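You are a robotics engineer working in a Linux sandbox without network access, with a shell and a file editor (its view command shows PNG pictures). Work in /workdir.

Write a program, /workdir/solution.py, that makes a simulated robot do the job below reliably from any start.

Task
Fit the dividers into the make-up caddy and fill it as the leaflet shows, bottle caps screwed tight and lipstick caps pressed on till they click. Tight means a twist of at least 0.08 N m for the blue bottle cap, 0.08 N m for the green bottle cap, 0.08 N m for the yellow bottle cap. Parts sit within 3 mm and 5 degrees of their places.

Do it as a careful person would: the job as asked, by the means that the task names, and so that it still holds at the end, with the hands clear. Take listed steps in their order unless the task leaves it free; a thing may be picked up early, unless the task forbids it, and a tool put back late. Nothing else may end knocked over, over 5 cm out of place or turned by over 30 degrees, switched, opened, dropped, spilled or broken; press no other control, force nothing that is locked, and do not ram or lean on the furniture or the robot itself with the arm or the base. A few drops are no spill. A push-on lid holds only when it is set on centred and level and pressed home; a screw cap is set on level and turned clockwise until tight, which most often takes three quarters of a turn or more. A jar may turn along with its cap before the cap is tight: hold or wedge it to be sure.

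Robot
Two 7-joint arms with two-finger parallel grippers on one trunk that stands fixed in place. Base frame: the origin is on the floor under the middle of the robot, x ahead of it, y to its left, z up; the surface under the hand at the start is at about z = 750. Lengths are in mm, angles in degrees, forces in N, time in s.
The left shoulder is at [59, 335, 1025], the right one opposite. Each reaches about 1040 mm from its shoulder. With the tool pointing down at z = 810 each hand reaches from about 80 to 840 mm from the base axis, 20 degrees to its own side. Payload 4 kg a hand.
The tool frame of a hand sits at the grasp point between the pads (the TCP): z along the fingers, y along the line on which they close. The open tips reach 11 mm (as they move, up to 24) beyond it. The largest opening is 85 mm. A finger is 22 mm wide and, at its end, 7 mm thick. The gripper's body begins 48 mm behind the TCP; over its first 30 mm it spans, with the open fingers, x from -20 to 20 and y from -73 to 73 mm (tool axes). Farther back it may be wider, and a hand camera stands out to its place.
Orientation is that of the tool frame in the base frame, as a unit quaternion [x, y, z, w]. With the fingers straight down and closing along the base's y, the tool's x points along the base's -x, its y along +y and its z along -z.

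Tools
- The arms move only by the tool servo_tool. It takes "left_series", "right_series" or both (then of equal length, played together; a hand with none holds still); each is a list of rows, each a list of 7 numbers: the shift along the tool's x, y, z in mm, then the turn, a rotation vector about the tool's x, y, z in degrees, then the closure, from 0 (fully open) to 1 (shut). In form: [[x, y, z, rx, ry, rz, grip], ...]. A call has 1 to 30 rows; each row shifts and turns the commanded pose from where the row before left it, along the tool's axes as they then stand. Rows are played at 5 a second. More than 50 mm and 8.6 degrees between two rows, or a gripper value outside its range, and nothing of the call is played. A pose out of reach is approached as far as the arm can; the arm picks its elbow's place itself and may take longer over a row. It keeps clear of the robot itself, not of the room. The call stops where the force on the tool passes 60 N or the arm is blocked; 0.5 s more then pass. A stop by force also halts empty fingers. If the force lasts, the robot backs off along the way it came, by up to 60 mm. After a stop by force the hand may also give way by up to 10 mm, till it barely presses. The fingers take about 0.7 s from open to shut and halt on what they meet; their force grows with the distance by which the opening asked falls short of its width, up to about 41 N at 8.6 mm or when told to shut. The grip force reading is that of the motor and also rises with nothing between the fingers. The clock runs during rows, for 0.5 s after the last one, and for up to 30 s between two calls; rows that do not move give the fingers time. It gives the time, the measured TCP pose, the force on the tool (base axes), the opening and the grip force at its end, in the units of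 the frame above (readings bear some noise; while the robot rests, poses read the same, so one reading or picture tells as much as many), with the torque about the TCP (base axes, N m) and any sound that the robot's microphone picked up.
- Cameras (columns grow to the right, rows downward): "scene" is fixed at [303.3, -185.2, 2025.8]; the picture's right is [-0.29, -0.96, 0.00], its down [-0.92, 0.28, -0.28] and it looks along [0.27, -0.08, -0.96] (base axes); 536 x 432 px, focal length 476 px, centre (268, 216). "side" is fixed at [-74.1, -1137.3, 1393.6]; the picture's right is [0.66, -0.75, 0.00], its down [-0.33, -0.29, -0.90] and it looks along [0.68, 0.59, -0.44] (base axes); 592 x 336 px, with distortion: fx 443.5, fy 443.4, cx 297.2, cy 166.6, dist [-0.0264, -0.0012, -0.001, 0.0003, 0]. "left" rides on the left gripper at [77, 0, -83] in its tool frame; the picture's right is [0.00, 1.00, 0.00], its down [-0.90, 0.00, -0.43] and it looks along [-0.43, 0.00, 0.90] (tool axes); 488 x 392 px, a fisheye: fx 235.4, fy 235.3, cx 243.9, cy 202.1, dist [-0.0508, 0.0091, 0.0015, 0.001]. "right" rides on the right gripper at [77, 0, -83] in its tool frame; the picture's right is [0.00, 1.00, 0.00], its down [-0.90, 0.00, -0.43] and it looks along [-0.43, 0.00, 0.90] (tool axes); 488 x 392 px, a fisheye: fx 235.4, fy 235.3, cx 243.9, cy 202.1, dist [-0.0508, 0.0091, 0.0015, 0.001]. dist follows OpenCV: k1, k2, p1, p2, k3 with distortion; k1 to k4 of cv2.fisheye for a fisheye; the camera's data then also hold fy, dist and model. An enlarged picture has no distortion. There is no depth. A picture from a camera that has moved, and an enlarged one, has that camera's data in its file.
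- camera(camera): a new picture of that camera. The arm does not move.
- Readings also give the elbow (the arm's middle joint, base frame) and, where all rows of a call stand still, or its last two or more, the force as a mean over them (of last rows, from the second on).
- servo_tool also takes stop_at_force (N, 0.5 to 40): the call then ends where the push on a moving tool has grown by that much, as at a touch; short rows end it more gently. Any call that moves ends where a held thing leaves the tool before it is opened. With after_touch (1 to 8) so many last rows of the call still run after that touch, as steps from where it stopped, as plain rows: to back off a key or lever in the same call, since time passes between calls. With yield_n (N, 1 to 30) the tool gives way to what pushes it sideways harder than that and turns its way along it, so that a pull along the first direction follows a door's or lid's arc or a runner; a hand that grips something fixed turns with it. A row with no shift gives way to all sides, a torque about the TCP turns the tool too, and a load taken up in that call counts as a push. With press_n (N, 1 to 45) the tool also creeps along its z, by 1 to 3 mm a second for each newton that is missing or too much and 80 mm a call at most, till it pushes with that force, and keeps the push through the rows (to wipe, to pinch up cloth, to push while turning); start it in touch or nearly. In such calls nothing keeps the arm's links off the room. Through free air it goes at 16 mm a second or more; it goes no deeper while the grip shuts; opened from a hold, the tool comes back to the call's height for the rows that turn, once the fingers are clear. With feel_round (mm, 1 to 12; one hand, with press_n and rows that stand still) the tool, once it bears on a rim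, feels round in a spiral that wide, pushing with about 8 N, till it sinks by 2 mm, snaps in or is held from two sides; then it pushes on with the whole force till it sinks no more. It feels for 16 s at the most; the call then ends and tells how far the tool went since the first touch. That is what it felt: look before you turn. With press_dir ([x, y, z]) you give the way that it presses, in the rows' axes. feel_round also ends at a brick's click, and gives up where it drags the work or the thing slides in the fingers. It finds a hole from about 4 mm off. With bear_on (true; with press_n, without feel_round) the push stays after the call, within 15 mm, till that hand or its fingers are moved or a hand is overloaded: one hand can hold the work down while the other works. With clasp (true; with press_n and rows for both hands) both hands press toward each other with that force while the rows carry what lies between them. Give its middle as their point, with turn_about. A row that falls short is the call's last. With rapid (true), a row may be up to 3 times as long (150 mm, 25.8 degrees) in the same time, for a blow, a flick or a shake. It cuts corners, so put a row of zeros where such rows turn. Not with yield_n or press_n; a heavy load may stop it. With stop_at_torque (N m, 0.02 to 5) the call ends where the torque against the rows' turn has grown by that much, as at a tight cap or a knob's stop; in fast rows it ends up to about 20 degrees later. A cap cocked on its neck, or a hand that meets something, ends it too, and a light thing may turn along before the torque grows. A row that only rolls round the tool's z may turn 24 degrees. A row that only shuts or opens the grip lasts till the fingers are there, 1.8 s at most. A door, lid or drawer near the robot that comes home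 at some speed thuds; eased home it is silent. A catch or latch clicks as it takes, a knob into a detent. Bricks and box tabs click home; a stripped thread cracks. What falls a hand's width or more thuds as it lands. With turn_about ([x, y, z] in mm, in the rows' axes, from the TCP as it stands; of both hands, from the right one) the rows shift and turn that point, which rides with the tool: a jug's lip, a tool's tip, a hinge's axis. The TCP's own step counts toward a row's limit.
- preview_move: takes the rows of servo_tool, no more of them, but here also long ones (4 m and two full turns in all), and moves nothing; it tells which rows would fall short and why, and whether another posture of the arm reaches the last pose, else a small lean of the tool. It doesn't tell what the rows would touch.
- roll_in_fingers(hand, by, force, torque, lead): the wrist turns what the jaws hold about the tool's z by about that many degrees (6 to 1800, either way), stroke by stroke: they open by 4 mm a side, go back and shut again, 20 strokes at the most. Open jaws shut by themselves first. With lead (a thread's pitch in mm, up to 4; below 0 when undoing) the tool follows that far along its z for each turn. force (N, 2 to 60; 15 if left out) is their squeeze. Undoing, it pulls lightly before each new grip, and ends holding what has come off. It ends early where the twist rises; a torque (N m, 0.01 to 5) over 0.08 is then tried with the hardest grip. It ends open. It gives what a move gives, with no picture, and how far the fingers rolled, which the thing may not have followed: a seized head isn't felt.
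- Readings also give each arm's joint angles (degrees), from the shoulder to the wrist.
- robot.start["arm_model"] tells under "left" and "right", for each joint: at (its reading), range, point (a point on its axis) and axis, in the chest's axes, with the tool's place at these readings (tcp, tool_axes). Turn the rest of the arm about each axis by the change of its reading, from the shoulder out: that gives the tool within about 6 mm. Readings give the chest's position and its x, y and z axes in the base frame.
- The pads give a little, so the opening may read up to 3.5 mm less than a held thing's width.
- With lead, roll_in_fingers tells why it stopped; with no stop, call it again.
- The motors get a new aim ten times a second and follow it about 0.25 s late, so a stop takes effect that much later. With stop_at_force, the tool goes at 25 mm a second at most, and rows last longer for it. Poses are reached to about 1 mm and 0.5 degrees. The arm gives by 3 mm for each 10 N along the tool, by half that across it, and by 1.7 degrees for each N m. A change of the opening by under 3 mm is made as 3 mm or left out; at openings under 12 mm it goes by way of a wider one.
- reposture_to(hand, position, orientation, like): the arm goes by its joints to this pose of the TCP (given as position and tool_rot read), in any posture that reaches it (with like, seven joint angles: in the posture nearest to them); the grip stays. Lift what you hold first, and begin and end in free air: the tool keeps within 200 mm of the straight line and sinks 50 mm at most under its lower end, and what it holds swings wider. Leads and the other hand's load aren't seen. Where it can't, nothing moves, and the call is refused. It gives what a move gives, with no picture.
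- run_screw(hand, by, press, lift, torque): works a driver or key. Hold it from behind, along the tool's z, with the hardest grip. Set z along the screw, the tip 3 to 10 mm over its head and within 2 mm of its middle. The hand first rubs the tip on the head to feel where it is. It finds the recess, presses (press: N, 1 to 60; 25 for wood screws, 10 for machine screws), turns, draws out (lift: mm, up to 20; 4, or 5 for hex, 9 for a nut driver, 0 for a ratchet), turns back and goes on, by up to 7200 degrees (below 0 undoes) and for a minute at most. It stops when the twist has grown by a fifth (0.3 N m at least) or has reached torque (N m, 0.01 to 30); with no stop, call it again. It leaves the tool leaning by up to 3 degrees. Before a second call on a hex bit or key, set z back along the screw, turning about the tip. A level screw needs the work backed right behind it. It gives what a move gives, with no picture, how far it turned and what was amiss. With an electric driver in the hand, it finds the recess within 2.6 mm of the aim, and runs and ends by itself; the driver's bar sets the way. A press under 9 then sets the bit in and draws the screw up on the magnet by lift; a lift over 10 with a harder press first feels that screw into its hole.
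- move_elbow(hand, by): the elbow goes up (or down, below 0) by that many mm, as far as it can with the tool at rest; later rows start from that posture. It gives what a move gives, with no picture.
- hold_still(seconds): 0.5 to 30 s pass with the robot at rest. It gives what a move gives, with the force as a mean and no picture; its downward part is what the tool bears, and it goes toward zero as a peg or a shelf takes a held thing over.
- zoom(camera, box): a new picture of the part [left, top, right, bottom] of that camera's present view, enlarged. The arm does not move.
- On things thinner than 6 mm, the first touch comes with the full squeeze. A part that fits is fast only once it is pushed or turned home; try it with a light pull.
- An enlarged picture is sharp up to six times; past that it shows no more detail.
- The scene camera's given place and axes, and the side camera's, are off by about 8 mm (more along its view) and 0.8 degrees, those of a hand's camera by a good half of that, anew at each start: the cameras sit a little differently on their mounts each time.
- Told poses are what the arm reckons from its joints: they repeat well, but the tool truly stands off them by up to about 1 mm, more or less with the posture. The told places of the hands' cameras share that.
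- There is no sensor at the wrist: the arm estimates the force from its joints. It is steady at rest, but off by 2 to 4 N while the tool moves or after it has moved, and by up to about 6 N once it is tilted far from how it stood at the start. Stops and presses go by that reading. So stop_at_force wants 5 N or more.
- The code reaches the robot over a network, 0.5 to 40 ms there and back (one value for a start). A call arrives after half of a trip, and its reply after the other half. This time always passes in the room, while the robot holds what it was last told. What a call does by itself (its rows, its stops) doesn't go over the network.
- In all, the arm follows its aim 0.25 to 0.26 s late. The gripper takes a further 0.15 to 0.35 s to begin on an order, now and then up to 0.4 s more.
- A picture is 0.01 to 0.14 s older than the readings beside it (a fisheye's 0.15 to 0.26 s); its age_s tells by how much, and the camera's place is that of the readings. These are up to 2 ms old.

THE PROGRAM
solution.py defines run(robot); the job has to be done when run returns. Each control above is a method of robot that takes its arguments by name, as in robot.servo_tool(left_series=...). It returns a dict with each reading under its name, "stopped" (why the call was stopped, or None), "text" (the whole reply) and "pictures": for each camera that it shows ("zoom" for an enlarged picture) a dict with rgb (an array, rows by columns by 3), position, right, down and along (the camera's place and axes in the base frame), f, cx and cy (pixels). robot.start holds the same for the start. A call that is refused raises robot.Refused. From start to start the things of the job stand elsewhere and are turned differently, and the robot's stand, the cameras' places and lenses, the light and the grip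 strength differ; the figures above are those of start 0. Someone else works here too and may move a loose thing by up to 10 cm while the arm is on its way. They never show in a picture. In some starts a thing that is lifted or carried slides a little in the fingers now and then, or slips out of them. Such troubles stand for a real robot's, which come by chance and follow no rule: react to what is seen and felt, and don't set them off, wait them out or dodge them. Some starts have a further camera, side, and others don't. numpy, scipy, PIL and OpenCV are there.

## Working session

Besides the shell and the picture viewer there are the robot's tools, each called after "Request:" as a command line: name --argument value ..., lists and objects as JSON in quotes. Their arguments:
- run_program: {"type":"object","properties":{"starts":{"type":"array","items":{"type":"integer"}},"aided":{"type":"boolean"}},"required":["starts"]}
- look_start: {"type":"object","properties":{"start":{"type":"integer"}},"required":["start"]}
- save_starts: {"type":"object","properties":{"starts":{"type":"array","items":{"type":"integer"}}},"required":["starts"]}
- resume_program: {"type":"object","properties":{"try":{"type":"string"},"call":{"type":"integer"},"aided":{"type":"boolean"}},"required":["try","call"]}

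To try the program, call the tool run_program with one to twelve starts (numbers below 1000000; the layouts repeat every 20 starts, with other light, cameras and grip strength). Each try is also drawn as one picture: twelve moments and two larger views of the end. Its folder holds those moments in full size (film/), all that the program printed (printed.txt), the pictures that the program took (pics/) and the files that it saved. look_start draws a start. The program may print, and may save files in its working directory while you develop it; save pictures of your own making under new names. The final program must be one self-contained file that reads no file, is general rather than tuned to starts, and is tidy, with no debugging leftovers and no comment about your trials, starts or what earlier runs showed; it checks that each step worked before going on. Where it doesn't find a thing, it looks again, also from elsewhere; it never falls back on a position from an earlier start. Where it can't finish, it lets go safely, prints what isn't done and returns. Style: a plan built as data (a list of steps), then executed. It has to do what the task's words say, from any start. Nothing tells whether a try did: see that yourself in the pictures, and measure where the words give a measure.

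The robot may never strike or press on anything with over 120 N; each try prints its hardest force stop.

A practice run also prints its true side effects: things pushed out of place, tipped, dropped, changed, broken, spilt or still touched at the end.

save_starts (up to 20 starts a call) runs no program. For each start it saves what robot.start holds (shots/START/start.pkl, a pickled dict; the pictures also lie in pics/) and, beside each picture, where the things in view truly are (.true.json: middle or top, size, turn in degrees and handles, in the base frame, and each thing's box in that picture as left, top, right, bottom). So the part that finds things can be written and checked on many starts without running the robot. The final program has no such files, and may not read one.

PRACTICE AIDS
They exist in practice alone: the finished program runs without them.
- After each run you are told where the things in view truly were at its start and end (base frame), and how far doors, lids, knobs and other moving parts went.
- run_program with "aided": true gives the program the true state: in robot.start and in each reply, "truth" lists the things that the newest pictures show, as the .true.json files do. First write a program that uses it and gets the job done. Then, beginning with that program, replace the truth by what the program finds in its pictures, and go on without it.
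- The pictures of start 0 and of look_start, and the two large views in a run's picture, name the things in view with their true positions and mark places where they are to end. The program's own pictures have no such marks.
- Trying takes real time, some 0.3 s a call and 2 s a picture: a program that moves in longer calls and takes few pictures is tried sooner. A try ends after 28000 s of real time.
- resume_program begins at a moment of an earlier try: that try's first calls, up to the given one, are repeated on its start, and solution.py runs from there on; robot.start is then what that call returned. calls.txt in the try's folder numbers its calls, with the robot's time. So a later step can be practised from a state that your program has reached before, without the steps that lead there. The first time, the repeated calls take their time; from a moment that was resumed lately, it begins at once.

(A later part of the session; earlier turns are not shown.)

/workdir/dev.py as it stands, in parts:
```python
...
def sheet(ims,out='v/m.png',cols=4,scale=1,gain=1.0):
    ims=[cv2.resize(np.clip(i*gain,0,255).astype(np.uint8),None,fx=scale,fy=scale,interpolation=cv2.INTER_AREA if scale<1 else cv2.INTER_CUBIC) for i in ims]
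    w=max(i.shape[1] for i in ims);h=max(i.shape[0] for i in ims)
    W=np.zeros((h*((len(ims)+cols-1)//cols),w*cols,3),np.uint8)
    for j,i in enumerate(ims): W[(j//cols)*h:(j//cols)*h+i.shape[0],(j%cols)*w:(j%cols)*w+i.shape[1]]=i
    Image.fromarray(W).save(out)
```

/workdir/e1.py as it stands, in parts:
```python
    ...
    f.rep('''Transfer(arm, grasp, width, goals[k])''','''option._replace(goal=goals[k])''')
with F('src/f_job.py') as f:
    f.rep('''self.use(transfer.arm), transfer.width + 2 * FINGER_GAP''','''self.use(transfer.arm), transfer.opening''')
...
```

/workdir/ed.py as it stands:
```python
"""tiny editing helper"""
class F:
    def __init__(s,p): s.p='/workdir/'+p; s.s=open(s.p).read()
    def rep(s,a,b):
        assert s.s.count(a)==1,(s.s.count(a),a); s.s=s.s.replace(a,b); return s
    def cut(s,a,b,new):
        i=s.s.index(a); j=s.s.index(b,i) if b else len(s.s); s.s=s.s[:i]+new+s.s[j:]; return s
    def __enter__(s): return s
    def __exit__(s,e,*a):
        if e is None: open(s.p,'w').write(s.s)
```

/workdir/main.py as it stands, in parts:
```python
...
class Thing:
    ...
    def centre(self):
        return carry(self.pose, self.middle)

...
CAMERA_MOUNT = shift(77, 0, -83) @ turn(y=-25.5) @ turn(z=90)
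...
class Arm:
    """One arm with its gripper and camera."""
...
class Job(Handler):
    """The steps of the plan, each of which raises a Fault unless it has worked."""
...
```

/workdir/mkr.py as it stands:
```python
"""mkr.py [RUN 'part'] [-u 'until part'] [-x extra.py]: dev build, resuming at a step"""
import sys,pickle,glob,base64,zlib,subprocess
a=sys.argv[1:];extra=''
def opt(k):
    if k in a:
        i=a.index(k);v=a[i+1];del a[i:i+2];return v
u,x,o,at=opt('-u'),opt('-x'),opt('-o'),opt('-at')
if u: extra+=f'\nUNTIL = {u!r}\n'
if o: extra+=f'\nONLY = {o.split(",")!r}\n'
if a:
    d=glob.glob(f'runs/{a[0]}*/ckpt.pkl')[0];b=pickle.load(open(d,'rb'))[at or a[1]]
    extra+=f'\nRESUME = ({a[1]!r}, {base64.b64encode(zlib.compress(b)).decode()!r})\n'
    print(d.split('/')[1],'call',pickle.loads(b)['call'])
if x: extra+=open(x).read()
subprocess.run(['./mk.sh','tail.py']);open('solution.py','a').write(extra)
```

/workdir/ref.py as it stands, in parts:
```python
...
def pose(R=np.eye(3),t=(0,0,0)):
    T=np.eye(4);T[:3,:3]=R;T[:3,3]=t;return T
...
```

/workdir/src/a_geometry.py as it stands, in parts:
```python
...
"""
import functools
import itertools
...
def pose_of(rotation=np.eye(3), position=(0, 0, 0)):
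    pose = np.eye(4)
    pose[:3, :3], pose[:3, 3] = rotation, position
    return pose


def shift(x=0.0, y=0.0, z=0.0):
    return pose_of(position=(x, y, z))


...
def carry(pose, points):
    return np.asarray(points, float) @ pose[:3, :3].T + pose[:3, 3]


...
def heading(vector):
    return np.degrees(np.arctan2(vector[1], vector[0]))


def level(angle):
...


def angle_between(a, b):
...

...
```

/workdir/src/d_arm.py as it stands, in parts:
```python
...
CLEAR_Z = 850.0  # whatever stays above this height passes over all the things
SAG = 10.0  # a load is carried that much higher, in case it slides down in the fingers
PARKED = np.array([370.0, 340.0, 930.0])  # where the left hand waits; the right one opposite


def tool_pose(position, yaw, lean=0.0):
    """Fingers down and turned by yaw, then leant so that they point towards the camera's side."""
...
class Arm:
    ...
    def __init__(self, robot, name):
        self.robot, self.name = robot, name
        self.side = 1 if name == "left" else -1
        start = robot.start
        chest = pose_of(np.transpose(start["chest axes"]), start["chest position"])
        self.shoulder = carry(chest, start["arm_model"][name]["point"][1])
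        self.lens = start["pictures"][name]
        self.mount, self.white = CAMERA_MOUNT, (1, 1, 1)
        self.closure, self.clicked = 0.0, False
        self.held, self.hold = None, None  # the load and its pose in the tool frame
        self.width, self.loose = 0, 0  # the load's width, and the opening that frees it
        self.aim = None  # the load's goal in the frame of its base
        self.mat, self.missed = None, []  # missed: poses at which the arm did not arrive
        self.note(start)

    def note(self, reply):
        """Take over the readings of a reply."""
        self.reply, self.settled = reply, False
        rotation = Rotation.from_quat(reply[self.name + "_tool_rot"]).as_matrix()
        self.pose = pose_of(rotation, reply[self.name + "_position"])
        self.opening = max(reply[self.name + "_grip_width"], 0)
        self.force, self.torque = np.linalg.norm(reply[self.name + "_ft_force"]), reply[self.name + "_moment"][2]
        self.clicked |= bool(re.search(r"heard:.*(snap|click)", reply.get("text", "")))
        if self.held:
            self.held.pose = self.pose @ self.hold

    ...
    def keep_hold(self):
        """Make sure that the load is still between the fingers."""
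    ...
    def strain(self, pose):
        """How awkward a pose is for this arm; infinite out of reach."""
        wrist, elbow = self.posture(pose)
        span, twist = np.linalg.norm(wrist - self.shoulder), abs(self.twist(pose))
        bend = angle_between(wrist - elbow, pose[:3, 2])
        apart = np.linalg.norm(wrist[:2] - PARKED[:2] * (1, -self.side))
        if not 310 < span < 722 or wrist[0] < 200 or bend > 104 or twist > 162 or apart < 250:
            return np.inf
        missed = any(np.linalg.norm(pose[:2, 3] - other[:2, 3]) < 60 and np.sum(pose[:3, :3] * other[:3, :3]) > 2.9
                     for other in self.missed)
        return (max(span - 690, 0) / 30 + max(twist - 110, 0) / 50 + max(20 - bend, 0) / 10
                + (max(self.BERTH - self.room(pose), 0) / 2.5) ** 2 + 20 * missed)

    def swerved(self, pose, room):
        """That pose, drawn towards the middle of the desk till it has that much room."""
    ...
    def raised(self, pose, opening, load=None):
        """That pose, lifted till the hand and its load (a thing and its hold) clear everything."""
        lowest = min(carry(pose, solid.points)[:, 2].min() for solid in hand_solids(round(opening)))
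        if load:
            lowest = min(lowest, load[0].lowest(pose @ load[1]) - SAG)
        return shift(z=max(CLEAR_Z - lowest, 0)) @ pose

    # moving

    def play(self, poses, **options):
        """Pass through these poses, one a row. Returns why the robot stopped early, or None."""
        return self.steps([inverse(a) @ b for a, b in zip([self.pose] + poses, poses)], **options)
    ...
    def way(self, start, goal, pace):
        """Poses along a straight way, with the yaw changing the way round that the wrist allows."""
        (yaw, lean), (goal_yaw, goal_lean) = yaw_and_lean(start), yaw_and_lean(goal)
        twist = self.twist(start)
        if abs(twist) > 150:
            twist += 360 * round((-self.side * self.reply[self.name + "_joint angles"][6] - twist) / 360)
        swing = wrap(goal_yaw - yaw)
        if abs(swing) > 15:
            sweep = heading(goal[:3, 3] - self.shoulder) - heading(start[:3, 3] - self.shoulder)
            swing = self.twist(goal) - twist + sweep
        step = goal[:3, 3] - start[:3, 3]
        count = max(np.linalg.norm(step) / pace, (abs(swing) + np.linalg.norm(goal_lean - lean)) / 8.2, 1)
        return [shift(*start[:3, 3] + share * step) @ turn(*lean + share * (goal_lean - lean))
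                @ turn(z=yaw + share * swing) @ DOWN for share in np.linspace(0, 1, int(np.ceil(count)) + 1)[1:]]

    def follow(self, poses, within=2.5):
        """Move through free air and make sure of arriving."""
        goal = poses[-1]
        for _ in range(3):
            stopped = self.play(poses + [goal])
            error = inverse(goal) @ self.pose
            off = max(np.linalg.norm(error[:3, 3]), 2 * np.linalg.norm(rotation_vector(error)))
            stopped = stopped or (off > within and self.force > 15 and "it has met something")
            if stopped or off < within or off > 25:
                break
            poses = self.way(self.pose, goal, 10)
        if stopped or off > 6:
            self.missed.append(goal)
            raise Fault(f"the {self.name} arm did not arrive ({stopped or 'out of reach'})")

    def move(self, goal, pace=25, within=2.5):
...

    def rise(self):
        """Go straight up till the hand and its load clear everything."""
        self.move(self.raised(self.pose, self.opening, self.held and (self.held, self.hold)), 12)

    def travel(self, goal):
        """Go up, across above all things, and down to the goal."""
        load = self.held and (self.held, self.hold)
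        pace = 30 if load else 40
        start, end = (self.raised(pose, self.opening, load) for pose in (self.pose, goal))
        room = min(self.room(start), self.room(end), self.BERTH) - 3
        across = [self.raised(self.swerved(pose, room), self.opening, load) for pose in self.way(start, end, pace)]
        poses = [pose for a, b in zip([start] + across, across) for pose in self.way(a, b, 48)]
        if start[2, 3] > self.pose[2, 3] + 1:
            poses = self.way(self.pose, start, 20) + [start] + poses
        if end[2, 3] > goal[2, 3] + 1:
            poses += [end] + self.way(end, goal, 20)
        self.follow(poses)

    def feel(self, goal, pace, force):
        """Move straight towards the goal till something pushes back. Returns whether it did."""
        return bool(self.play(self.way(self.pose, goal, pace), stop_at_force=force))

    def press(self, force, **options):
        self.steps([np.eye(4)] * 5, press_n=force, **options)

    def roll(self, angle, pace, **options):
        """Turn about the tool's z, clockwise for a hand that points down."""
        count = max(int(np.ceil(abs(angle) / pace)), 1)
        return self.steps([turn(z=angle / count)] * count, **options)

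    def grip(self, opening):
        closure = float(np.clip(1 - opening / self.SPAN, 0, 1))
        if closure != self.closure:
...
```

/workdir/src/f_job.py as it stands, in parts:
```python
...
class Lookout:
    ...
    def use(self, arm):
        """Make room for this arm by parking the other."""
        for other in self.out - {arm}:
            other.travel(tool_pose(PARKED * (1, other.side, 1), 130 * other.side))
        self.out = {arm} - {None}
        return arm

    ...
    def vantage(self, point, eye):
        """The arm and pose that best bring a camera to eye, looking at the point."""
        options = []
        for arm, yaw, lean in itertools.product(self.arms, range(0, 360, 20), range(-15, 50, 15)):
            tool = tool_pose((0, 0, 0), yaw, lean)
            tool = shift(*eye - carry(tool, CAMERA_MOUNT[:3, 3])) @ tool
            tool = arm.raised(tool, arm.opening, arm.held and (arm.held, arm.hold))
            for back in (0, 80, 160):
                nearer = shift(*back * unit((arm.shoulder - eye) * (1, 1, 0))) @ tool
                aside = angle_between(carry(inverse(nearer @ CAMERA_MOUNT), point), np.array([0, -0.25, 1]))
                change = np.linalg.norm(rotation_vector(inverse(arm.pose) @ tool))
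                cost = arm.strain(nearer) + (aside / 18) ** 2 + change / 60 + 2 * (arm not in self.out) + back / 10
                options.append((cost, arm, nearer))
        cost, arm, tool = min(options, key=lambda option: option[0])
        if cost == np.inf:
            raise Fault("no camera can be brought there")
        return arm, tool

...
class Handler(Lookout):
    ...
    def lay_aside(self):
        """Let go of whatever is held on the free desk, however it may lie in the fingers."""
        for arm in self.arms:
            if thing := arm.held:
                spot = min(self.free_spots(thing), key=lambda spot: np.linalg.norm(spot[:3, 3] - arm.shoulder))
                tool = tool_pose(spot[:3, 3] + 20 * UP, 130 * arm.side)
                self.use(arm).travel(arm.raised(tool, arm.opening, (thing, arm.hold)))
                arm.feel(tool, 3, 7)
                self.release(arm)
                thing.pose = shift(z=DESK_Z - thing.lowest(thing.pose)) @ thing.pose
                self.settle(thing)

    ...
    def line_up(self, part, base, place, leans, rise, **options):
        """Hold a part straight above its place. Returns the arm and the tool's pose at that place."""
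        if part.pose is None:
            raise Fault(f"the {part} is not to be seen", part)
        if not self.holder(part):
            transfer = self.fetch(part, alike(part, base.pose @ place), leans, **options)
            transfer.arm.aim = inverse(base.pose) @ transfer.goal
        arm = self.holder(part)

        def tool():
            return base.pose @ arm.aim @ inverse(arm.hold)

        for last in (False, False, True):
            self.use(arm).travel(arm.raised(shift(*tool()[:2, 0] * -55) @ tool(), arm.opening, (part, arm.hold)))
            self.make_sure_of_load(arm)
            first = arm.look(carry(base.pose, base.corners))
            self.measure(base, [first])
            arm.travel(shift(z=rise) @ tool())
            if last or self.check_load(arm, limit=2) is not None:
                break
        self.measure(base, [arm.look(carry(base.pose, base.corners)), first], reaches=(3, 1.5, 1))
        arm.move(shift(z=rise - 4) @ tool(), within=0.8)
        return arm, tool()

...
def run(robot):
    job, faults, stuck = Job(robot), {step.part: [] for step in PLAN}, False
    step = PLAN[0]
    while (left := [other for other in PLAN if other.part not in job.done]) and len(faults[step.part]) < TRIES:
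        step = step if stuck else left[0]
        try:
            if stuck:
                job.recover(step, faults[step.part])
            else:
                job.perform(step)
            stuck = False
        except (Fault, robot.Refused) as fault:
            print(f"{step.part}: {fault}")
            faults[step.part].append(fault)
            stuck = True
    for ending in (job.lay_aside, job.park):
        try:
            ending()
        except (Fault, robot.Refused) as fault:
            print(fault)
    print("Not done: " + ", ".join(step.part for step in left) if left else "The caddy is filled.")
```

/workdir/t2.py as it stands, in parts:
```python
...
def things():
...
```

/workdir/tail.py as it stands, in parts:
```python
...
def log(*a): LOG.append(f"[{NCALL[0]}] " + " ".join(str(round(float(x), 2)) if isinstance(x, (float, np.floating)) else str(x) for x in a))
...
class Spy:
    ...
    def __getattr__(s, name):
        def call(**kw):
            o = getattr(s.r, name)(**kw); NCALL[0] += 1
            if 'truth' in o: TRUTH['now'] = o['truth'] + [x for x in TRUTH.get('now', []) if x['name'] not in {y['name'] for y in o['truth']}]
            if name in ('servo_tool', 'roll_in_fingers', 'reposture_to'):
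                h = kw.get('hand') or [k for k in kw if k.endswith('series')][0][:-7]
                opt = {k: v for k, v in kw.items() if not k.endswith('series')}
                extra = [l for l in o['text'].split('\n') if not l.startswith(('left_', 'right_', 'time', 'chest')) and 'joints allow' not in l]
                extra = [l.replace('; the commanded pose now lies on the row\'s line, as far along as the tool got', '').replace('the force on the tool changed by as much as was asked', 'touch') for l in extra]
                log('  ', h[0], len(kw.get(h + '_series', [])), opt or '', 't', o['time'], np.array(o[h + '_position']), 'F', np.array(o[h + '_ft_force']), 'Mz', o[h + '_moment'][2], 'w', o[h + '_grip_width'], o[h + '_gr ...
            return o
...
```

```bash
cd /workdir; python3 - <<'E'
from ed import F
with F('src/d_arm.py') as f:
    f.rep('''the right one opposite
''','''the right one opposite
ROOMY = np.array([420.0, 200.0, 1000.0])  # where it has room to swing
''')
    f.rep('''        self.mat, self.missed = None, []  # missed: poses at which the arm did not arrive
''','''        self.mat, self.missed = None, []  # missed: poses at which the arm did not arrive
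        self.tangled = False  # whether its posture is in doubt
''')
    f.rep('''        self.opening = max(reply[self.name + "_grip_width"], 0)
''','''        self.opening, self.joints = max(reply[self.name + "_grip_width"], 0), reply[self.name + "_joint angles"]
        self.tangled |= self.joints[5] < -10  # the wrist has flipped over
''')
    f.rep('''        """How awkward a pose is for this arm; infinite out of reach."""
''','''        """How awkward a pose is for this arm; infinite out of reach.
        The wrist may flip over where the hand does not droop below the line of the forearm."""
''')
    f.rep('''        apart = np.linalg.norm(wrist[:2]''','''        below = np.cross(level(heading(wrist - self.shoulder) + 90), wrist - elbow)
        droop = 90 - angle_between(below, pose[:3, 2])
        apart = np.linalg.norm(wrist[:2]''')
    f.rep('max(20 - bend, 0) / 10','max(20 - droop, 0) / 6')
    f.rep('self.reply[self.name + "_joint angles"][6]','self.joints[6]')
    f.rep('''            self.missed.append(goal)
''','''            self.missed, self.tangled = self.missed + [goal], True
''')
    f.rep('''    def rise(self):
        """Go straight up till the hand and its load clear everything."""
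        self.move(self.raised(self.pose, self.opening, self.held and (self.held, self.hold)), 12)

    def travel(self, goal):
        """Go up, across above all things, and down to the goal."""
        load = self.held and (self.held, self.hold)
        pace = 30 if load else 40
        start, end = (self.raised(pose, self.opening, load) for pose in (self.pose, goal))
        room = min(self.room(start), self.room(end), self.BERTH) - 3
        across = [self.raised(self.swerved(pose, room), self.opening, load) for pose in self.way(start, end, pace)]
''','''    def rise(self):
        self.untangle()
        self.move(self.aloft(self.pose), 12)

    def untangle(self):
        """If the posture is in doubt, take up the usual one by the joints, high above the free desk."""
        if not self.tangled:
            return
        spot, start = ROOMY * (1, self.side, 1), self.aloft(self.pose)
        self.play(self.way(self.pose, start, 12) + self.way(start, pose_of(start[:3, :3], spot), 30))
        orientation = Rotation.from_matrix(tool_pose(spot, 130 * self.side)[:3, :3]).as_quat()
        self.tangled = False
        with contextlib.suppress(self.robot.Refused):
            self.note(self.robot.reposture_to(hand=self.name, position=spot.tolist(), orientation=orientation.tolist(),
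                                              like=[20 * self.side, 15, 0, 100, 0, 65, -30 * self.side]))
        self.keep_hold()

    def park(self):
        """Wait at the side, with the elbow out of the other arm's way."""
        for _ in range(2):
            self.travel(tool_pose(PARKED * (1, self.side, 1), 130 * self.side))
            self.tangled |= self.reply[self.name + "_elbow"][1] * self.side < 200
            if not self.tangled:
                break

    def travel(self, goal):
        """Go up, across above all things, and down to the goal."""
        self.untangle()
        start, end = self.aloft(self.pose), self.aloft(goal)
        room = min(self.room(start), self.room(end), self.BERTH) - 3
        across = [self.aloft(self.swerved(pose, room)) for pose in self.way(start, end, 30 if self.held else 40)]
''')
    f.rep('''        return shift(z=max(CLEAR_Z - lowest, 0)) @ pose
''','''        return shift(z=max(CLEAR_Z - lowest, 0)) @ pose

    def aloft(self, pose):
        """The same for the hand as it is now."""
        return self.raised(pose, self.opening, self.held and (self.held, self.hold))
''')
with F('src/f_job.py') as f:
    f.rep('other.travel(tool_pose(PARKED * (1, other.side, 1), 130 * other.side))','other.park()')
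    f.rep('''            tool = shift(*eye - carry(tool, CAMERA_MOUNT[:3, 3])) @ tool
            tool = arm.raised(tool, arm.opening, arm.held and (arm.held, arm.hold))
''','''            tool = arm.aloft(shift(*eye - carry(tool, CAMERA_MOUNT[:3, 3])) @ tool)
''')
    f.rep('self.use(arm).travel(arm.raised(tool, arm.opening, (thing, arm.hold)))','self.use(arm).travel(arm.aloft(tool))')
    f.rep('self.use(arm).travel(arm.raised(shift(*tool()[:2, 0] * -55) @ tool(), arm.opening, (part, arm.hold)))','self.use(arm).travel(arm.aloft(shift(*tool()[:2, 0] * -55) @ tool()))')
    f.rep('''        except (Fault, robot.Refused) as fault:
            print(f"{step.part}''','''        except Exception as fault:  # whatever it is, the hands have to come clear
            print(f"{step.part}''')
with F('src/a_geometry.py') as f:
    f.rep('import functools','import contextlib\nimport functools')
E
sed -n 1,110p src/a_geometry.py; cat drop.py; cat mk.sh
```

```text
"""Fit out and fill the make-up caddy with a two-armed robot.

The hand cameras are calibrated on the robot's own fingers. Things are found by colour and
measured by fitting their outlines in several pictures. PLAN lists the steps; each is carried
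out, checked with the cameras and, if need be, tried again. Units: mm, degrees, N, N m.
"""
import contextlib
import functools
import itertools
import re
from collections import Counter, namedtuple

import cv2
import numpy as np
from numpy.lib.stride_tricks import sliding_window_view
from scipy.ndimage import gaussian_filter1d
from scipy.spatial.transform import Rotation

DESK_Z, MAT_Z = 750.0, 756.0
GROOVES = (-48, 0, 48)  # along the rack
UP = np.array([0.0, 0.0, 1.0])


# ------------------------------------------------------------------ poses (4 x 4 matrices)

def pose_of(rotation=np.eye(3), position=(0, 0, 0)):
    pose = np.eye(4)
    pose[:3, :3], pose[:3, 3] = rotation, position
    return pose


def shift(x=0.0, y=0.0, z=0.0):
    return pose_of(position=(x, y, z))


def turn(x=0.0, y=0.0, z=0.0):
    return pose_of(Rotation.from_rotvec([x, y, z], degrees=True).as_matrix())


def inverse(pose):
    return pose_of(pose[:3, :3].T, -pose[:3, :3].T @ pose[:3, 3])


def carry(pose, points):
    return np.asarray(points, float) @ pose[:3, :3].T + pose[:3, 3]


def rotation_vector(pose):
    return Rotation.from_matrix(pose[:3, :3]).as_rotvec(degrees=True)


def unit(vectors):
    return vectors / (np.linalg.norm(vectors, axis=-1, keepdims=True) + 1e-12)


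def heading(vector):
    return np.degrees(np.arctan2(vector[1], vector[0]))


def level(angle):
    return np.array([np.cos(np.radians(angle)), np.sin(np.radians(angle)), 0.0])


def angle_between(a, b):
    return np.degrees(np.arccos(np.clip(unit(a) @ unit(b), -1, 1)))


def swing_between(a, b):
    """The rotation vector that turns one direction straight into another."""
    return unit(np.cross(a, b)) * angle_between(a, b)


def wrap(angle, period=360):
    return (angle + period / 2) % period - period / 2


# ------------------------------------------------------------------ shapes

class Solid:
    """A convex piece of one colour: a block with rounded corners and edges, or a cylinder."""

    FACES = unit(np.array([level(a) for a in range(0, 360, 45)] + [UP, -UP]))
    SPACING = 2.0

    def __init__(self, colour, size, heights, corner=0.0, fillet=0.0, at=(0, 0), clear_above=-np.inf, on_edge=False):
        if np.isscalar(size):
            size, corner = (size, size), size / 2
        self.colour, self.clear_above = colour, clear_above
        self.axes = [0, 2, 1] if on_edge else [0, 1, 2]
        arc = np.linspace(0, np.pi / 2, 9 if corner else 2)
        bend = np.linspace(0, np.pi / 2, 4 if fillet else 1)
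        corner = max(corner, fillet)
        points = []
        for sx, sy, b in itertools.product((1, -1), (1, -1), bend):
            radius, rise = corner - fillet * (1 - np.cos(b)), fillet * (1 - np.sin(b))
            x = at[0] + sx * (size[0] / 2 - corner + radius * np.cos(arc))
            y = at[1] + sy * (size[1] / 2 - corner + radius * np.sin(arc))
            for z in (heights[0] + rise, heights[1] - rise):
                points.append(np.c_[x, y, np.full(len(arc), z)])
        self.points = np.unique(np.vstack(points).round(4), axis=0)[:, self.axes]
        self.middle = np.array([at[0], at[1], np.mean(heights)])[self.axes]
        self.half, self.corner = np.array([*size, heights[1] - heights[0]]) / 2, corner
        self.limits = (self.points @ self.FACES.T).max(0)

    def outline(self, eye):
        """Points along the silhouette as seen from eye, and its outward normals there."""
        rays = self.points - eye
        ahead = unit(self.middle - eye)
        across = unit(np.cross(ahead, np.eye(3)[np.argmin(abs(ahead))]))
        flat = rays @ np.c_[across, np.cross(ahead, across)] / np.maximum(rays @ ahead, 1)[:, None]

# ==== practice: let each part go once, shortly after it is lifted
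RNG = np.random.default_rng(globals().get('SEED', 0))
DROPPED = set()
_follow = Arm.follow
def follow(s, poses, within=2.5):
    t = s.held
    if t is not None and id(t) not in DROPPED and len(poses) > 9 and any(k in str(t) for k in DROPS):
        DROPPED.add(id(t))
        k = int(RNG.integers(1, min(len(poses) - 3, 11)))
        poses = poses[:k + 4]
        steps = [inverse(a) @ b for a, b in zip([s.pose] + poses, poses)]
        rows = [[*st[:3, 3].tolist(), *rotation_vector(st).tolist(), s.closure if i < k - 1 else 1 - (s.width + 3) / s.SPAN] for i, st in enumerate(steps)]
        s.note(s.robot.servo_tool(**{s.name + '_series': rows}))
        log('DROP', t, 'row', k)
        s.play([s.pose])
        s.keep_hold()
    return _follow(s, poses, within)
Arm.follow = follow
#!/bin/bash
# mk.sh [dev tail]: build main.py from src/, and solution.py from it
cd /workdir && cat src/[a-z]_*.py > main.py && cat main.py $1 > solution.py
```

```bash
cd /workdir; cat > x1.py <<'E'

# ==== practice: flip the wrist once, and let some parts go
_set_out = Job.set_out
def set_out(s, *a):
    _set_out(s, *a)
    global RNG
    RNG = np.random.default_rng(int(abs(s.caddy.centre[0] + s.things['rack'].centre[1]) * 1000))
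    DROPS.extend(n for n in ['long div', 'short div', 'blue bottle', 'green bottle cap', 'yellow bottle', 'red lipstick', 'purple lipstick cap', 'orange lipstick'] if RNG.random() < 0.3)
    log('DROPS', DROPS)
    arm = s.use(s.arms[int(RNG.integers(2))])
    for p, yaw, lean in (((708, 207, 900), -120, 45), ((560, 330, 880), 160, 55), ((650, 300, 900), 180, 0)):
        arm.travel(tool_pose((p[0], p[1] * arm.side, p[2]), yaw * arm.side, lean))
        log('FLIP', arm.name, arm.joints, arm.tangled)
Job.set_out = set_out
_unt = Arm.untangle
def untangle(s):
    t = s.tangled
    if t: log('UNTANGLE', s.name, s.joints)
    _unt(s)
    if t: log('UNTANGLED', s.name, s.joints, s.tangled)
Arm.untangle = untangle
DROPS = []
E
cat drop.py >> x1.py
sed -i "s/'j7', o\[h + '_joint angles'\]\[6\]/'j56', np.round(o[h + '_joint angles'][4:6]), 'j7', o[h + '_joint angles'][6]/" tail.py
python3 mkr.py -x x1.py; awk 'length>120' main.py; python3 -c "import solution"
```

```text
(no output)
```

Request:
run_program --starts '[207,201,213,219,215,203]' --aided true

```text
start 207: the program ran to its end; ended at 1817 s after 1090 calls; force stops 0; side effects: none; picture: runs/042_start207/film.png
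truly, at the start (base frame, mm): cream make-up caddy middle [613.0, 119.0, 775.0], turned -80.0 degrees; long pink divider middle [758.0, 319.0, 780.0], turned -90.0 degrees; short pink divider middle [758.0, 271.0, 780.0], turned -90.0 degrees; short pink divider middle [758.0, 223.0, 780.0], turned -90.0 degrees; red lipstick middle [833.0, 84.0, 791.0], turned -136.0 degrees; orange lipstick middle [590.0, -41.0, 791.0], turned 157.0 degrees; purple lipstick middle [651.0, 246.0, 791.0], turned -100.0 degrees; blue lotion bottle middle [870.0, -310.0, 789.0], turned 53.0 degrees; green lotion bottle middle [557.0, -164.0, 792.0], turned -73.0 degrees; yellow lotion bottle middle [723.0, -240.0, 792.0], turned 49.0 degrees; red lipstick cap middle [635.0, -209.0, 773.0], turned 104.0 degrees; orange lipstick cap middle [700.0, -100.0, 773.0], turned -134.0 degrees; purple lipstick cap middle [567.0, -228.0, 773.0], turned -133.0 degrees; blue bottle cap middle [751.0, 100.0, 766.0], turned -57.0 degrees; green bottle cap middle [646.0, -103.0, 766.0], turned 99.0 degrees; yellow bottle cap middle [835.0, -201.0, 766.0], turned -63.0 degrees
truly, at the end (base frame, mm): cream make-up caddy middle [365.0, 4.0, 769.0], turned -93.0 degrees; long pink divider middle [359.0, 5.0, 776.0], turned 177.0 degrees; short pink divider middle [364.0, -17.0, 776.0], turned -93.0 degrees; short pink divider middle [366.0, 27.0, 776.0], turned -93.0 degrees; red lipstick middle [346.0, 49.0, 793.0], turned -106.0 degrees; orange lipstick middle [344.0, 6.0, 793.0], turned 123.0 degrees; purple lipstick middle [341.0, -39.0, 793.0], turned -141.0 degrees; blue lotion bottle middle [384.0, 48.0, 794.0], turned -92.0 degrees; green lotion bottle middle [382.0, 3.0, 794.0], turned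 87.0 degrees; yellow lotion bottle middle [380.0, -41.0, 794.0], turned 176.0 degrees; red lipstick cap middle [346.0, 49.0, 818.0], turned -163.0 degrees; orange lipstick cap middle [344.0, 6.0, 818.0], turned -137.0 degrees; purple lipstick cap middle [341.0, -39.0, 818.0], turned -94.0 degrees; blue bottle cap middle [384.0, 48.0, 830.0], turned 127.0 degrees; green bottle cap middle [382.0, 3.0, 830.0], turned -160.0 degrees; yellow bottle cap middle [380.0, -41.0, 830.0], turned -121.0 degrees
red lipstick: the red lipstick has slipped from the fingers
red lipstick cap: the red lipstick cap has slipped from the fingers
purple lipstick cap: the purple lipstick cap has slipped from the fingers
The caddy is filled.

start 201: the simulator could not run this start; take another

start 213: the program ran to its end; ended at 1697 s after 1026 calls; force stops 0; side effects: none; picture: runs/042_start213/film.png
truly, at the start (base frame, mm): cream make-up caddy middle [642.0, 18.0, 775.0], turned -13.0 degrees; long pink divider middle [686.0, 242.0, 780.0], turned -87.0 degrees; short pink divider middle [688.0, 194.0, 780.0], turned -87.0 degrees; short pink divider middle [690.0, 146.0, 780.0], turned -87.0 degrees; red lipstick middle [541.0, 282.0, 791.0], turned 72.0 degrees; orange lipstick middle [611.0, 130.0, 791.0], turned -111.0 degrees; purple lipstick middle [765.0, 133.0, 791.0], turned 163.0 degrees; blue lotion bottle middle [555.0, -460.0, 766.0], turned -155.0 degrees; green lotion bottle middle [547.0, -180.0, 792.0], turned -134.0 degrees; yellow lotion bottle middle [757.0, -151.0, 792.0], turned 11.0 degrees; red lipstick cap middle [661.0, -349.0, 773.0], turned 106.0 degrees; orange lipstick cap middle [647.0, -242.0, 773.0],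 turned 39.0 degrees; purple lipstick cap middle [681.0, -89.0, 773.0], turned -141.0 degrees; blue bottle cap middle [755.0, -292.0, 766.0], turned 10.0 degrees; green bottle cap middle [496.0, 196.0, 766.0], turned 41.0 degrees; yellow bottle cap middle [535.0, 46.0, 766.0], turned -179.0 degrees
truly, at the end (base frame, mm): cream make-up caddy middle [366.0, -1.0, 769.0], turned 89.0 degrees; long pink divider middle [372.0, -1.0, 776.0], turned 179.0 degrees; short pink divider middle [366.0, -23.0, 776.0], turned 89.0 degrees; short pink divider middle [367.0, 21.0, 776.0], turned 89.0 degrees; red lipstick middle [388.0, -46.0, 793.0], turned 102.0 degrees; orange lipstick middle [389.0, -1.0, 793.0], turned -99.0 degrees; purple lipstick middle [390.0, 43.0, 793.0], turned 175.0 degrees; blue lotion bottle middle [349.0, -45.0, 794.0], turned 0.0 degrees; green lotion bottle middle [350.0, 0.0, 794.0], turned 1.0 degrees; yellow lotion bottle middle [351.0, 44.0, 794.0], turned 89.0 degrees; red lipstick cap middle [388.0, -46.0, 818.0], turned 169.0 degrees; orange lipstick cap middle [389.0, -1.0, 818.0], turned 29.0 degrees; purple lipstick cap middle [390.0, 43.0, 818.0], turned -169.0 degrees; blue bottle cap middle [349.0, -45.0, 830.0], turned 89.0 degrees; green bottle cap middle [350.0, 0.0, 830.0], turned 136.0 degrees; yellow bottle cap middle [351.0, 44.0, 830.0], turned -137.0 degrees
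long divider: the pink long divider has slipped from the fingers
blue bottle: the blue bottle has slipped from the fingers
blue bottle cap: the blue bottle cap has slipped from the fingers
red lipstick cap: the red lipstick cap is not where it was
The caddy is filled.

start 219: the program ran to its end; ended at 1482 s after 883 calls; force stops 0; side effects: none; picture: runs/042_start219/film.png
truly, at the start (base frame, mm): cream make-up caddy middle [727.0, -47.0, 775.0], turned 22.0 degrees; long pink divider middle [762.0, 249.0, 780.0], turned -91.0 degrees; short pink divider middle [761.0, 201.0, 780.0], turned -91.0 degrees; short pink divider middle [760.0, 153.0, 780.0], turned -91.0 degrees; red lipstick middle [639.0, 305.0, 791.0], turned -66.0 degrees; orange lipstick middle [685.0, 153.0, 791.0], turned 165.0 degrees; purple lipstick middle [615.0, 243.0, 791.0], turned -7.0 degrees; blue lotion bottle middle [872.0, -367.0, 786.0], turned -104.0 degrees; green lotion bottle middle [760.0, -282.0, 792.0], turned 61.0 degrees; yellow lotion bottle middle [537.0, -349.0, 792.0], turned -29.0 degrees; red lipstick cap middle [665.0, -325.0, 773.0], turned -58.0 degrees; orange lipstick cap middle [587.0, -380.0, 773.0], turned -157.0 degrees; purple lipstick cap middle [537.0, -79.0, 773.0], turned 132.0 degrees; blue bottle cap middle [697.0, -182.0, 766.0], turned -26.0 degrees; green bottle cap middle [767.0, -223.0, 766.0], turned -48.0 degrees; yellow bottle cap middle [595.0, 62.0, 766.0], turned -156.0 degrees
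truly, at the end (base frame, mm): cream make-up caddy middle [367.0, 1.0, 769.0], turned 89.0 degrees; long pink divider middle [373.0, 1.0, 776.0], turned -1.0 degrees; short pink divider middle [367.0, -22.0, 776.0], turned 89.0 degrees; short pink divider middle [368.0, 22.0, 776.0], turned 89.0 degrees; red lipstick middle [390.0, -43.0, 793.0], turned -17.0 degrees; orange lipstick middle [389.0, 0.0, 793.0], turned -168.0 degrees; purple lipstick middle [389.0, 45.0, 793.0], turned 4.0 degrees; blue lotion bottle middle [351.0, -43.0, 794.0], turned 90.0 degrees; green lotion bottle middle [350.0, 1.0, 794.0], turned 179.0 degrees; yellow lotion bottle middle [351.0, 44.0, 794.0], turned 89.0 degrees; red lipstick cap middle [390.0, -43.0, 818.0], turned -33.0 degrees; orange lipstick cap middle [389.0, 0.0, 818.0], turned 164.0 degrees; purple lipstick cap middle [389.0, 45.0, 818.0], turned 98.0 degrees; blue bottle cap middle [351.0, -43.0, 830.0], turned 129.0 degrees; green bottle cap middle [350.0, 1.0, 830.0], turned 105.0 degrees; yellow bottle cap middle [351.0, 44.0, 830.0], turned -89.0 degrees
long divider: the pink long divider has slipped from the fingers
The caddy is filled.

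start 215: the program ran to its end; ended at 1654 s after 895 calls; force stops 0; side effects: none; picture: runs/042_start215/film.png
truly, at the start (base frame, mm): cream make-up caddy middle [532.0, -14.0, 775.0], turned -43.0 degrees; long pink divider middle [707.0, 205.0, 780.0], turned -90.0 degrees; short pink divider middle [707.0, 157.0, 780.0], turned -90.0 degrees; short pink divider middle [706.0, 109.0, 780.0], turned -90.0 degrees; red lipstick middle [502.0, 187.0, 791.0], turned 157.0 degrees; orange lipstick middle [505.0, 252.0, 791.0], turned -37.0 degrees; purple lipstick middle [674.0, 305.0, 761.0], turned -2.0 degrees; blue lotion bottle middle [582.0, -189.0, 792.0], turned 155.0 degrees; green lotion bottle middle [844.0, -331.0, 766.0], turned 33.0 degrees; yellow lotion bottle middle [634.0, -279.0, 792.0], turned -10.0 degrees; red lipstick cap middle [626.0, -429.0, 773.0], turned 6.0 degrees; orange lipstick cap middle [487.0, -328.0, 773.0], turned 116.0 degrees; purple lipstick cap middle [699.0, -119.0, 773.0], turned -38.0 degrees; blue bottle cap middle [539.0, -394.0, 766.0], turned -112.0 degrees; green bottle cap middle [557.0, 148.0, 766.0], turned 180.0 degrees; yellow bottle cap middle [699.0, -28.0, 766.0], turned -26.0 degrees
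truly, at the end (base frame, mm): cream make-up caddy middle [367.0, 0.0, 769.0], turned 89.0 degrees; long pink divider middle [372.0, 0.0, 776.0], turned 0.0 degrees; short pink divider middle [367.0, 22.0, 776.0], turned 89.0 degrees; short pink divider middle [367.0, -22.0, 776.0], turned 90.0 degrees; red lipstick middle [502.0, 187.0, 791.0], turned 157.0 degrees; orange lipstick middle [505.0, 252.0, 791.0], turned -37.0 degrees; purple lipstick middle [674.0, 305.0, 761.0], turned -2.0 degrees; blue lotion bottle middle [349.0, -44.0, 794.0], turned 90.0 degrees; green lotion bottle middle [939.0, -339.0, 766.0], turned 36.0 degrees; yellow lotion bottle middle [634.0, -279.0, 792.0], turned -10.0 degrees; red lipstick cap middle [626.0, -429.0, 773.0], turned 6.0 degrees; orange lipstick cap middle [487.0, -328.0, 773.0], turned 116.0 degrees; purple lipstick cap middle [699.0, -119.0, 773.0], turned -38.0 degrees; blue bottle cap middle [539.0, -394.0, 766.0], turned -112.0 degrees; green bottle cap middle [557.0, 148.0, 766.0], turned 180.0 degrees; yellow bottle cap middle [699.0, -28.0, 766.0], turned -26.0 degrees
long divider: the pink long divider has slipped from the fingers
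first short divider: the pink short divider has slipped from the fingers
second short divider: the pink short divider has slipped from the fingers
blue bottle: the blue bottle has slipped from the fingers
green bottle: the green bottle is not where it was
green bottle: the green bottle is not in its place
green bottle: the green bottle is not where it was
green bottle: the green bottle is not in its place
green bottle: the green bottle is not in its place
green bottle: the green bottle is not in its place
green bottle: the green bottle is not where it was
green bottle: the green bottle is not in its place
green bottle: the green bottle is not where it was
green bottle: the green bottle is not in its place
Not done: green bottle, yellow bottle, blue bottle cap, green bottle cap, yellow bottle cap, red lipstick, orange lipstick, purple lipstick, red lipstick cap, orange lipstick cap, purple lipstick cap, all parts

start 203: the simulator could not run this start; take another
```

```bash
cd /workdir; ls runs | grep 042; dmesg 2>/dev/null | tail -5; cat /sys/fs/cgroup/memory.events /sys/fs/cgroup/memory.peak /sys/fs/cgroup/memory.max 2>/dev/null; for s in 207 213 219 215; do echo == $s; grep -E 'FLIP|UNTANG|DROPS' runs/042_start$s/log.txt | cut -c1-150; done; grep -n 'STEP green bottle' runs/042_start215/log.txt | head -3
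```

```text
042_start201
042_start203
042_start207
042_start213
042_start215
042_start219
== 207
[54] DROPS ['red lipstick', 'purple lipstick cap']
[55] FLIP left [51.6, 62.6, 52.6, 64.2, -0.8, 59.5, -82.6] False
[56] FLIP left [-0.9, 36.2, 23.3, 139.6, 47.9, -59.7, -16.5] True
[56] UNTANGLE left [-0.9, 36.2, 23.3, 139.6, 47.9, -59.7, -16.5]
[58] UNTANGLED left [-14.1, 18.1, -44.1, 99.5, 13.3, 67.9, 16.7] False
[59] FLIP left [-8.0, 47.1, -22.7, 65.7, 17.4, 70.4, -14.4] False
== 213
[53] DROPS ['blue bottle']
[54] FLIP right [46.4, 58.7, 38.0, 63.8, 15.0, 60.4, -92.5] False
[55] FLIP right [11.1, 39.9, 40.7, 139.7, 52.9, -68.0, -25.2] True
[55] UNTANGLE right [11.1, 39.9, 40.7, 139.7, 52.9, -68.0, -25.2]
[57] UNTANGLED right [2.2, 14.4, -21.8, 99.8, 5.7, 66.9, 24.2] False
[58] FLIP right [1.4, 45.2, -3.1, 65.7, 2.5, 69.1, -4.4] False
== 219
[53] DROPS ['long div']
[54] FLIP right [40.6, 56.3, 23.9, 63.1, 28.5, 63.7, -100.2] False
[55] FLIP right [19.5, 46.1, 54.5, 140.0, 55.1, -77.6, -32.1] True
[55] UNTANGLE right [19.5, 46.1, 54.5, 140.0, 55.1, -77.6, -32.1]
[57] UNTANGLED right [3.0, 14.3, -20.9, 99.9, 5.5, 66.7, 24.5] False
[58] FLIP right [0.9, 45.3, -3.9, 65.8, 3.1, 69.3, -4.9] False
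== 215
[53] DROPS ['long div', 'short div', 'blue bottle']
[55] FLIP left [47.3, 59.2, 40.0, 63.9, 13.0, 60.4, -91.2] False
[56] FLIP left [11.5, 40.7, 41.6, 139.8, 52.9, -69.4, -25.8] True
[56] UNTANGLE left [11.5, 40.7, 41.6, 139.8, 52.9, -69.4, -25.8]
[58] UNTANGLED left [-13.7, 17.8, -43.5, 99.6, 13.3, 67.7, 16.4] False
[59] FLIP left [-7.8, 47.4, -22.7, 65.2, 17.4, 70.8, -13.8] False
377:[331] STEP green bottle
427:[396] STEP green bottle+
474:[463] STEP green bottle++
```

```bash
cd /workdir; ls -la runs/042_start201 runs/042_start203; tail -3 runs/042_start201/calls.txt runs/042_start203/calls.txt; sed -n 377,500p runs/042_start215/log.txt | grep -v '^\[[0-9]*\]    [lr] ' | cut -c1-230 | head -70
```

```text
runs/042_start201:
total 164
drwxr-xr-x  4 agent agent  4096 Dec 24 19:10 .
drwxr-xr-x 99 agent agent  4096 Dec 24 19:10 ..
drwxr-xr-x  2 agent agent 36864 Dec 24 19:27 .link
drwxr-xr-x  2 agent agent 12288 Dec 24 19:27 pics
-rw-r--r--  1 agent agent   197 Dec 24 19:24 printed.txt
-rw-r--r--  1 agent agent 99868 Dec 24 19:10 solution.py

runs/042_start203:
total 176
drwxr-xr-x  4 agent agent  4096 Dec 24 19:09 .
drwxr-xr-x 99 agent agent  4096 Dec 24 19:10 ..
drwxr-xr-x  2 agent agent 49152 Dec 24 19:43 .link
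drwxr-xr-x  2 agent agent 12288 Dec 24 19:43 pics
-rw-r--r--  1 agent agent   171 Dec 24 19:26 printed.txt
-rw-r--r--  1 agent agent 99868 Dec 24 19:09 solution.py
[331] STEP green bottle
[331] examine green bottle cpu 65
[341] fit 95 green bottle views 3 score 0.96 moved [-1.7  1.4  1.3] [5.1 1.4 1.6] at [ 843.6 -330.6  766.6] err [-0.4  0.4  0.6] yaw 0.36 tilt 90.35 90
[341] fit 96 green bottle views 3 score 0.96 moved [-1.7  1.4  2.5] [-0.6  0.1  1.6] at [ 843.6 -330.6  766.5] err [-0.4  0.4  0.5] yaw 0.36 tilt 90.35 90
[341] fit 97 green bottle views 3 score 0.78 moved [-1.3  1.2  1.2] [5.2 1.4 1.6] at [ 834.6 -336.6  766.9] err [-9.4 -5.6  0.9] yaw 0.36 tilt 89.7 90
[341] fit 98 green bottle views 3 score 0.96 moved [0. 0. 0.] [ 0. -0.  0.] at [ 843.6 -330.6  766.6] err [-0.4  0.4  0.6] yaw 0.36 tilt 90.34 90
[341] fit 99 green bottle views 3 score 0.96 moved [-0.1  0.   0. ] [-0. -0.  0.] at [ 843.5 -330.6  766.5] err [-0.5  0.4  0.5] yaw 0.36 tilt 90.0 90
[341] plan green bottle cpu 67
[341]   plan -> None
[341] plan green bottle cpu 67
[341]   plan -> None
[341] bring_near green bottle cpu 67
[341] plan green bottle cpu 67
[341]   plan -> None
[341] plan green bottle cpu 67
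[341]   plan -> ('right', 'lean', 40, 'twist', 34, -92)
[341] take green bottle cpu 67
[344] fit 100 green bottle views 1 score 0.0 moved [0. 0. 0.] [0. 0. 0.] at [ 843.5 -330.6  766.5] err [-95.5   8.4   0.5] yaw -2.64 tilt 90.0 90
[344] FAULT the green bottle is not where it was
[346] find_again green bottle cpu 67
[356] found 5 green bottle score 0.12 at [ 912.2 -367.4  768.6] tilt 88.62 true ([939.0, -339.0, 766.0], 90)
[356] find_all green bottle cpu 72
[396] found 6 wood full rack score 0.42 at [707.1 158.1 776.3] tilt 0.04 true None
[396] found 7 green bottle score 0.18 at [552.5 135.8 800.4] tilt 20.61 true ([939.0, -339.0, 766.0], 90)
[396] STEP green bottle+
[396] inspect green bottle cpu 89
[402] fit 101 cream caddy views 2 score 0.9 moved [ 0.8  0.5 -0. ] [-0. -0.  0.] at [366.7  -0.1 769. ] err [-0.3 -0.1 -0. ] yaw 0.42 tilt 0.0 0
[402] fit 102 green bottle views 2 score 0.24 moved [ 0.3 -1.3 -0. ] [ 0.  -0.  -0.1] at [350.1  -1.2 794.5] err [-588.9  337.8   28.5] yaw -36.7 tilt 0.0 90
[402] fit 103 green bottle views 2 score 0.17 moved [-0.3 -0.1 -0. ] [ 0. -0. -1.] at [351.2  -1.3 794.5] err [-587.8  337.7   28.5] yaw -37.66 tilt 0.0 90
[402] fit 104 green bottle views 2 score 0.15 moved [-0.7 -0.8 -0. ] [ 0.  -0.   0.6] at [350.1  -0.7 794.5] err [-588.9  338.3   28.5] yaw -36.08 tilt 0.0 90
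[402] fit 105 green bottle views 2 score 0.15 moved [ 0.   0.9 -0. ] [-0.  -0.   3.2] at [349.3   1.  794.5] err [-589.7  340.    28.5] yaw -33.46 tilt 0.0 90
[402] fit 106 green bottle views 2 score 0.22 moved [ 0.9 -0.1 -0. ] [ 0. -0.  2.] at [349.5  -1.4 794.5] err [-589.5  337.6   28.5] yaw -34.74 tilt 0.0 90
[402] fit 107 green bottle views 2 score 0.17 moved [ 0.1 -1.1 -0. ] [ 0.  -0.   2.4] at [349.5  -3.6 794.5] err [-589.5  335.4   28.5] yaw -34.27 tilt 0.0 90
[402] fit 108 green bottle views 2 score 0.15 moved [-1.2 -1.1 -0. ] [-0.  -0.   5.7] at [349.8  -3.5 794.5] err [-589.2  335.5   28.5] yaw -31.04 tilt 0.0 90
[402] fit 109 green bottle views 2 score 0.24 moved [-4.9 -2.1  0.1] [ 1.6 -4.8  7.1] at [346.7  -2.  796.5] err [-592.3  337.    30.5] yaw -29.43 tilt 7.29 90
[402] fit 110 green bottle views 2 score 0.24 moved [ 2.7  0.7 -0.1] [ 0.2 -7.3  0.4] at [352.4   2.6 796.2] err [-586.6  341.6   30.2] yaw -37.67 tilt 13.79 90
[402] fit 111 green bottle views 2 score 0.2 moved [-0.7  0.7 -0. ] [ 1.  -1.8 -1.8] at [347.3   0.8 796.3] err [-591.7  339.8   30.3] yaw -38.4 tilt 13.77 90
[402] fit 112 green bottle views 2 score 0.28 moved [ 1.1 -1.9  0.4] [-2.6 -3.4  0.4] at [350.8  -3.6 796.7] err [-588.2  335.4   30.7] yaw -35.54 tilt 10.06 90
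[402] FAULT the green bottle is not in its place
[404] find_again green bottle cpu 90
[413] found 8 green bottle score 0.06 at [349.1  -4.3 794.7] tilt 15.73 true ([939.0, -339.0, 766.0], 90)
[413] find_all green bottle cpu 92
[453] found 9 wood full rack score 0.39 at [707.  158.3 776.1] tilt 0.33 true None
[453] found 10 green bottle score 0.34 at [ 931.9 -354.1  763.5] tilt 75.65 true ([939.0, -339.0, 766.0], 90)
[463] found 11 green bottle score 0.17 at [ 908.9 -338.   775.2] tilt 79.7 true ([939.0, -339.0, 766.0], 90)
[463] STEP green bottle++
[463] examine green bottle cpu 113
[472] fit 113 green bottle views 3 score 0.29 moved [-0.3 -5.6  6.9] [-7.4 -3.4 -9.1] at [ 931.6 -359.7  770.4] err [ -7.4 -20.7   4.4] yaw 12.89 tilt 82.8 90
[472] fit 114 green bottle views 3 score 0.31 moved [-1.2 -5.2 -1.4] [  1.    6.3 -10. ] at [ 931.7 -360.   771.1] err [ -7.3 -21.    5.1] yaw 12.42 tilt 84.35 90
[472] fit 115 green bottle views 3 score 0.41 moved [-2.2 -6.8  7.4] [-1.9  1.3 -9.4] at [ 938.8 -366.5  768.1] err [ -0.2 -27.5   2.1] yaw 12.77 tilt 104.28 90
[472] fit 116 green bottle views 3 score 0.3 moved [-0.   0.2 -0.5] [-0.2  0.2  0.1] at [ 931.7 -359.8  770.6] err [ -7.3 -20.8   4.6] yaw 12.48 tilt 84.32 90
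[472] FAULT the green bottle is not where it was
[474] find_again green bottle cpu 114
[483] found 12 green bottle score 0.16 at [ 925.  -352.7  787.5] tilt 4.66 true ([939.0, -339.0, 766.0], 90)
[483] find_all green bottle cpu 118tail: option used in invalid context -- 3
```

```bash
cd /workdir; cat runs/042_start201/printed.txt; echo; cat runs/042_start203/printed.txt; for s in 201 203; do ls runs/042_start$s/pics | grep png | tail -4 | tr '\n' ' '; echo; done; cat pl.sh pp.py; ./pl.sh 042_start215 330 480
```

```text
long divider: the pink long divider has slipped from the fingers
yellow bottle: the yellow bottle has slipped from the fingers
yellow bottle cap: the yellow bottle cap has slipped from the fingers

caddy: the cream caddy is not where it was
red lipstick: the red lipstick has slipped from the fingers
red lipstick cap: the red lipstick cap has slipped from the fingers
783_zoom.png 796_zoom.png 799_zoom.png 804_zoom.png 
920_zoom.png 927_zoom.png 928_zoom.png 931_zoom.png 
#!/bin/bash
ls /workdir/runs/$1*/pics/*.png | xargs -n1 basename | sed 's/.png//; s/_zoom/z/; s/_left/L/; s/_right/R/' | sort -n | awk -v a=${2:-0} -v b=${3:-9999} '{n=$0+0} n>=a&&n<=b' | tr '\n' ' '; echo
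"""pp.py RUN n n n...: pictures of a run by call number"""
import glob,cv2,sys
from dev import sheet
ims=[]
for n in sys.argv[2:]:
  for f in sorted(glob.glob(f'runs/{sys.argv[1]}*/pics/{int(n):03d}_*.png')):
    im=cv2.imread(f)[...,::-1].copy();im=cv2.resize(im,(300,int(300*im.shape[0]/im.shape[1])));cv2.putText(im,f.split('/')[-1],(4,16),0,.5,(255,255,0));ims.append(im)
sheet(ims,cols=4,gain=1.4)
332R 336z 339z 342z 346z 354z 355z 358z 359z 367z 370z 374z 378z 381z 384z 390R 393R 396R 400R 403R 408L 411L 414L 417L 422R 425R 428R 431R 435L 438L 442z 445z 450L 453L 456L 460R 463R 468L 471L 474L 477L 
```

```bash
cd /workdir; ./pl.sh 042_start215 480 600; python3 - <<'E'
import glob,cv2
from dev import sheet
ims=[]
for n in (384,390,393,396,400,403,422,425,428,431,450,453):
  for f in sorted(glob.glob(f'runs/042_start215/pics/{int(n):03d}_*.png')):
    im=cv2.imread(f)[...,::-1].copy();im=cv2.resize(im,(400,int(400*im.shape[0]/im.shape[1])));cv2.putText(im,f.split('/')[-1],(4,16),0,.5,(255,255,0));ims.append(im)
sheet(ims,cols=4,gain=1.4)
E
```

```text
481R 484R 487R 490R 494L 498L 502R 505R 508R 511z 515z 518z 523R 526R 529R 532R 535R 539L 542L 546L 549L 553R 556R 559R 562R 566L 569L 573z 576z 581L 584L 587L 591R 594R 598L 
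```

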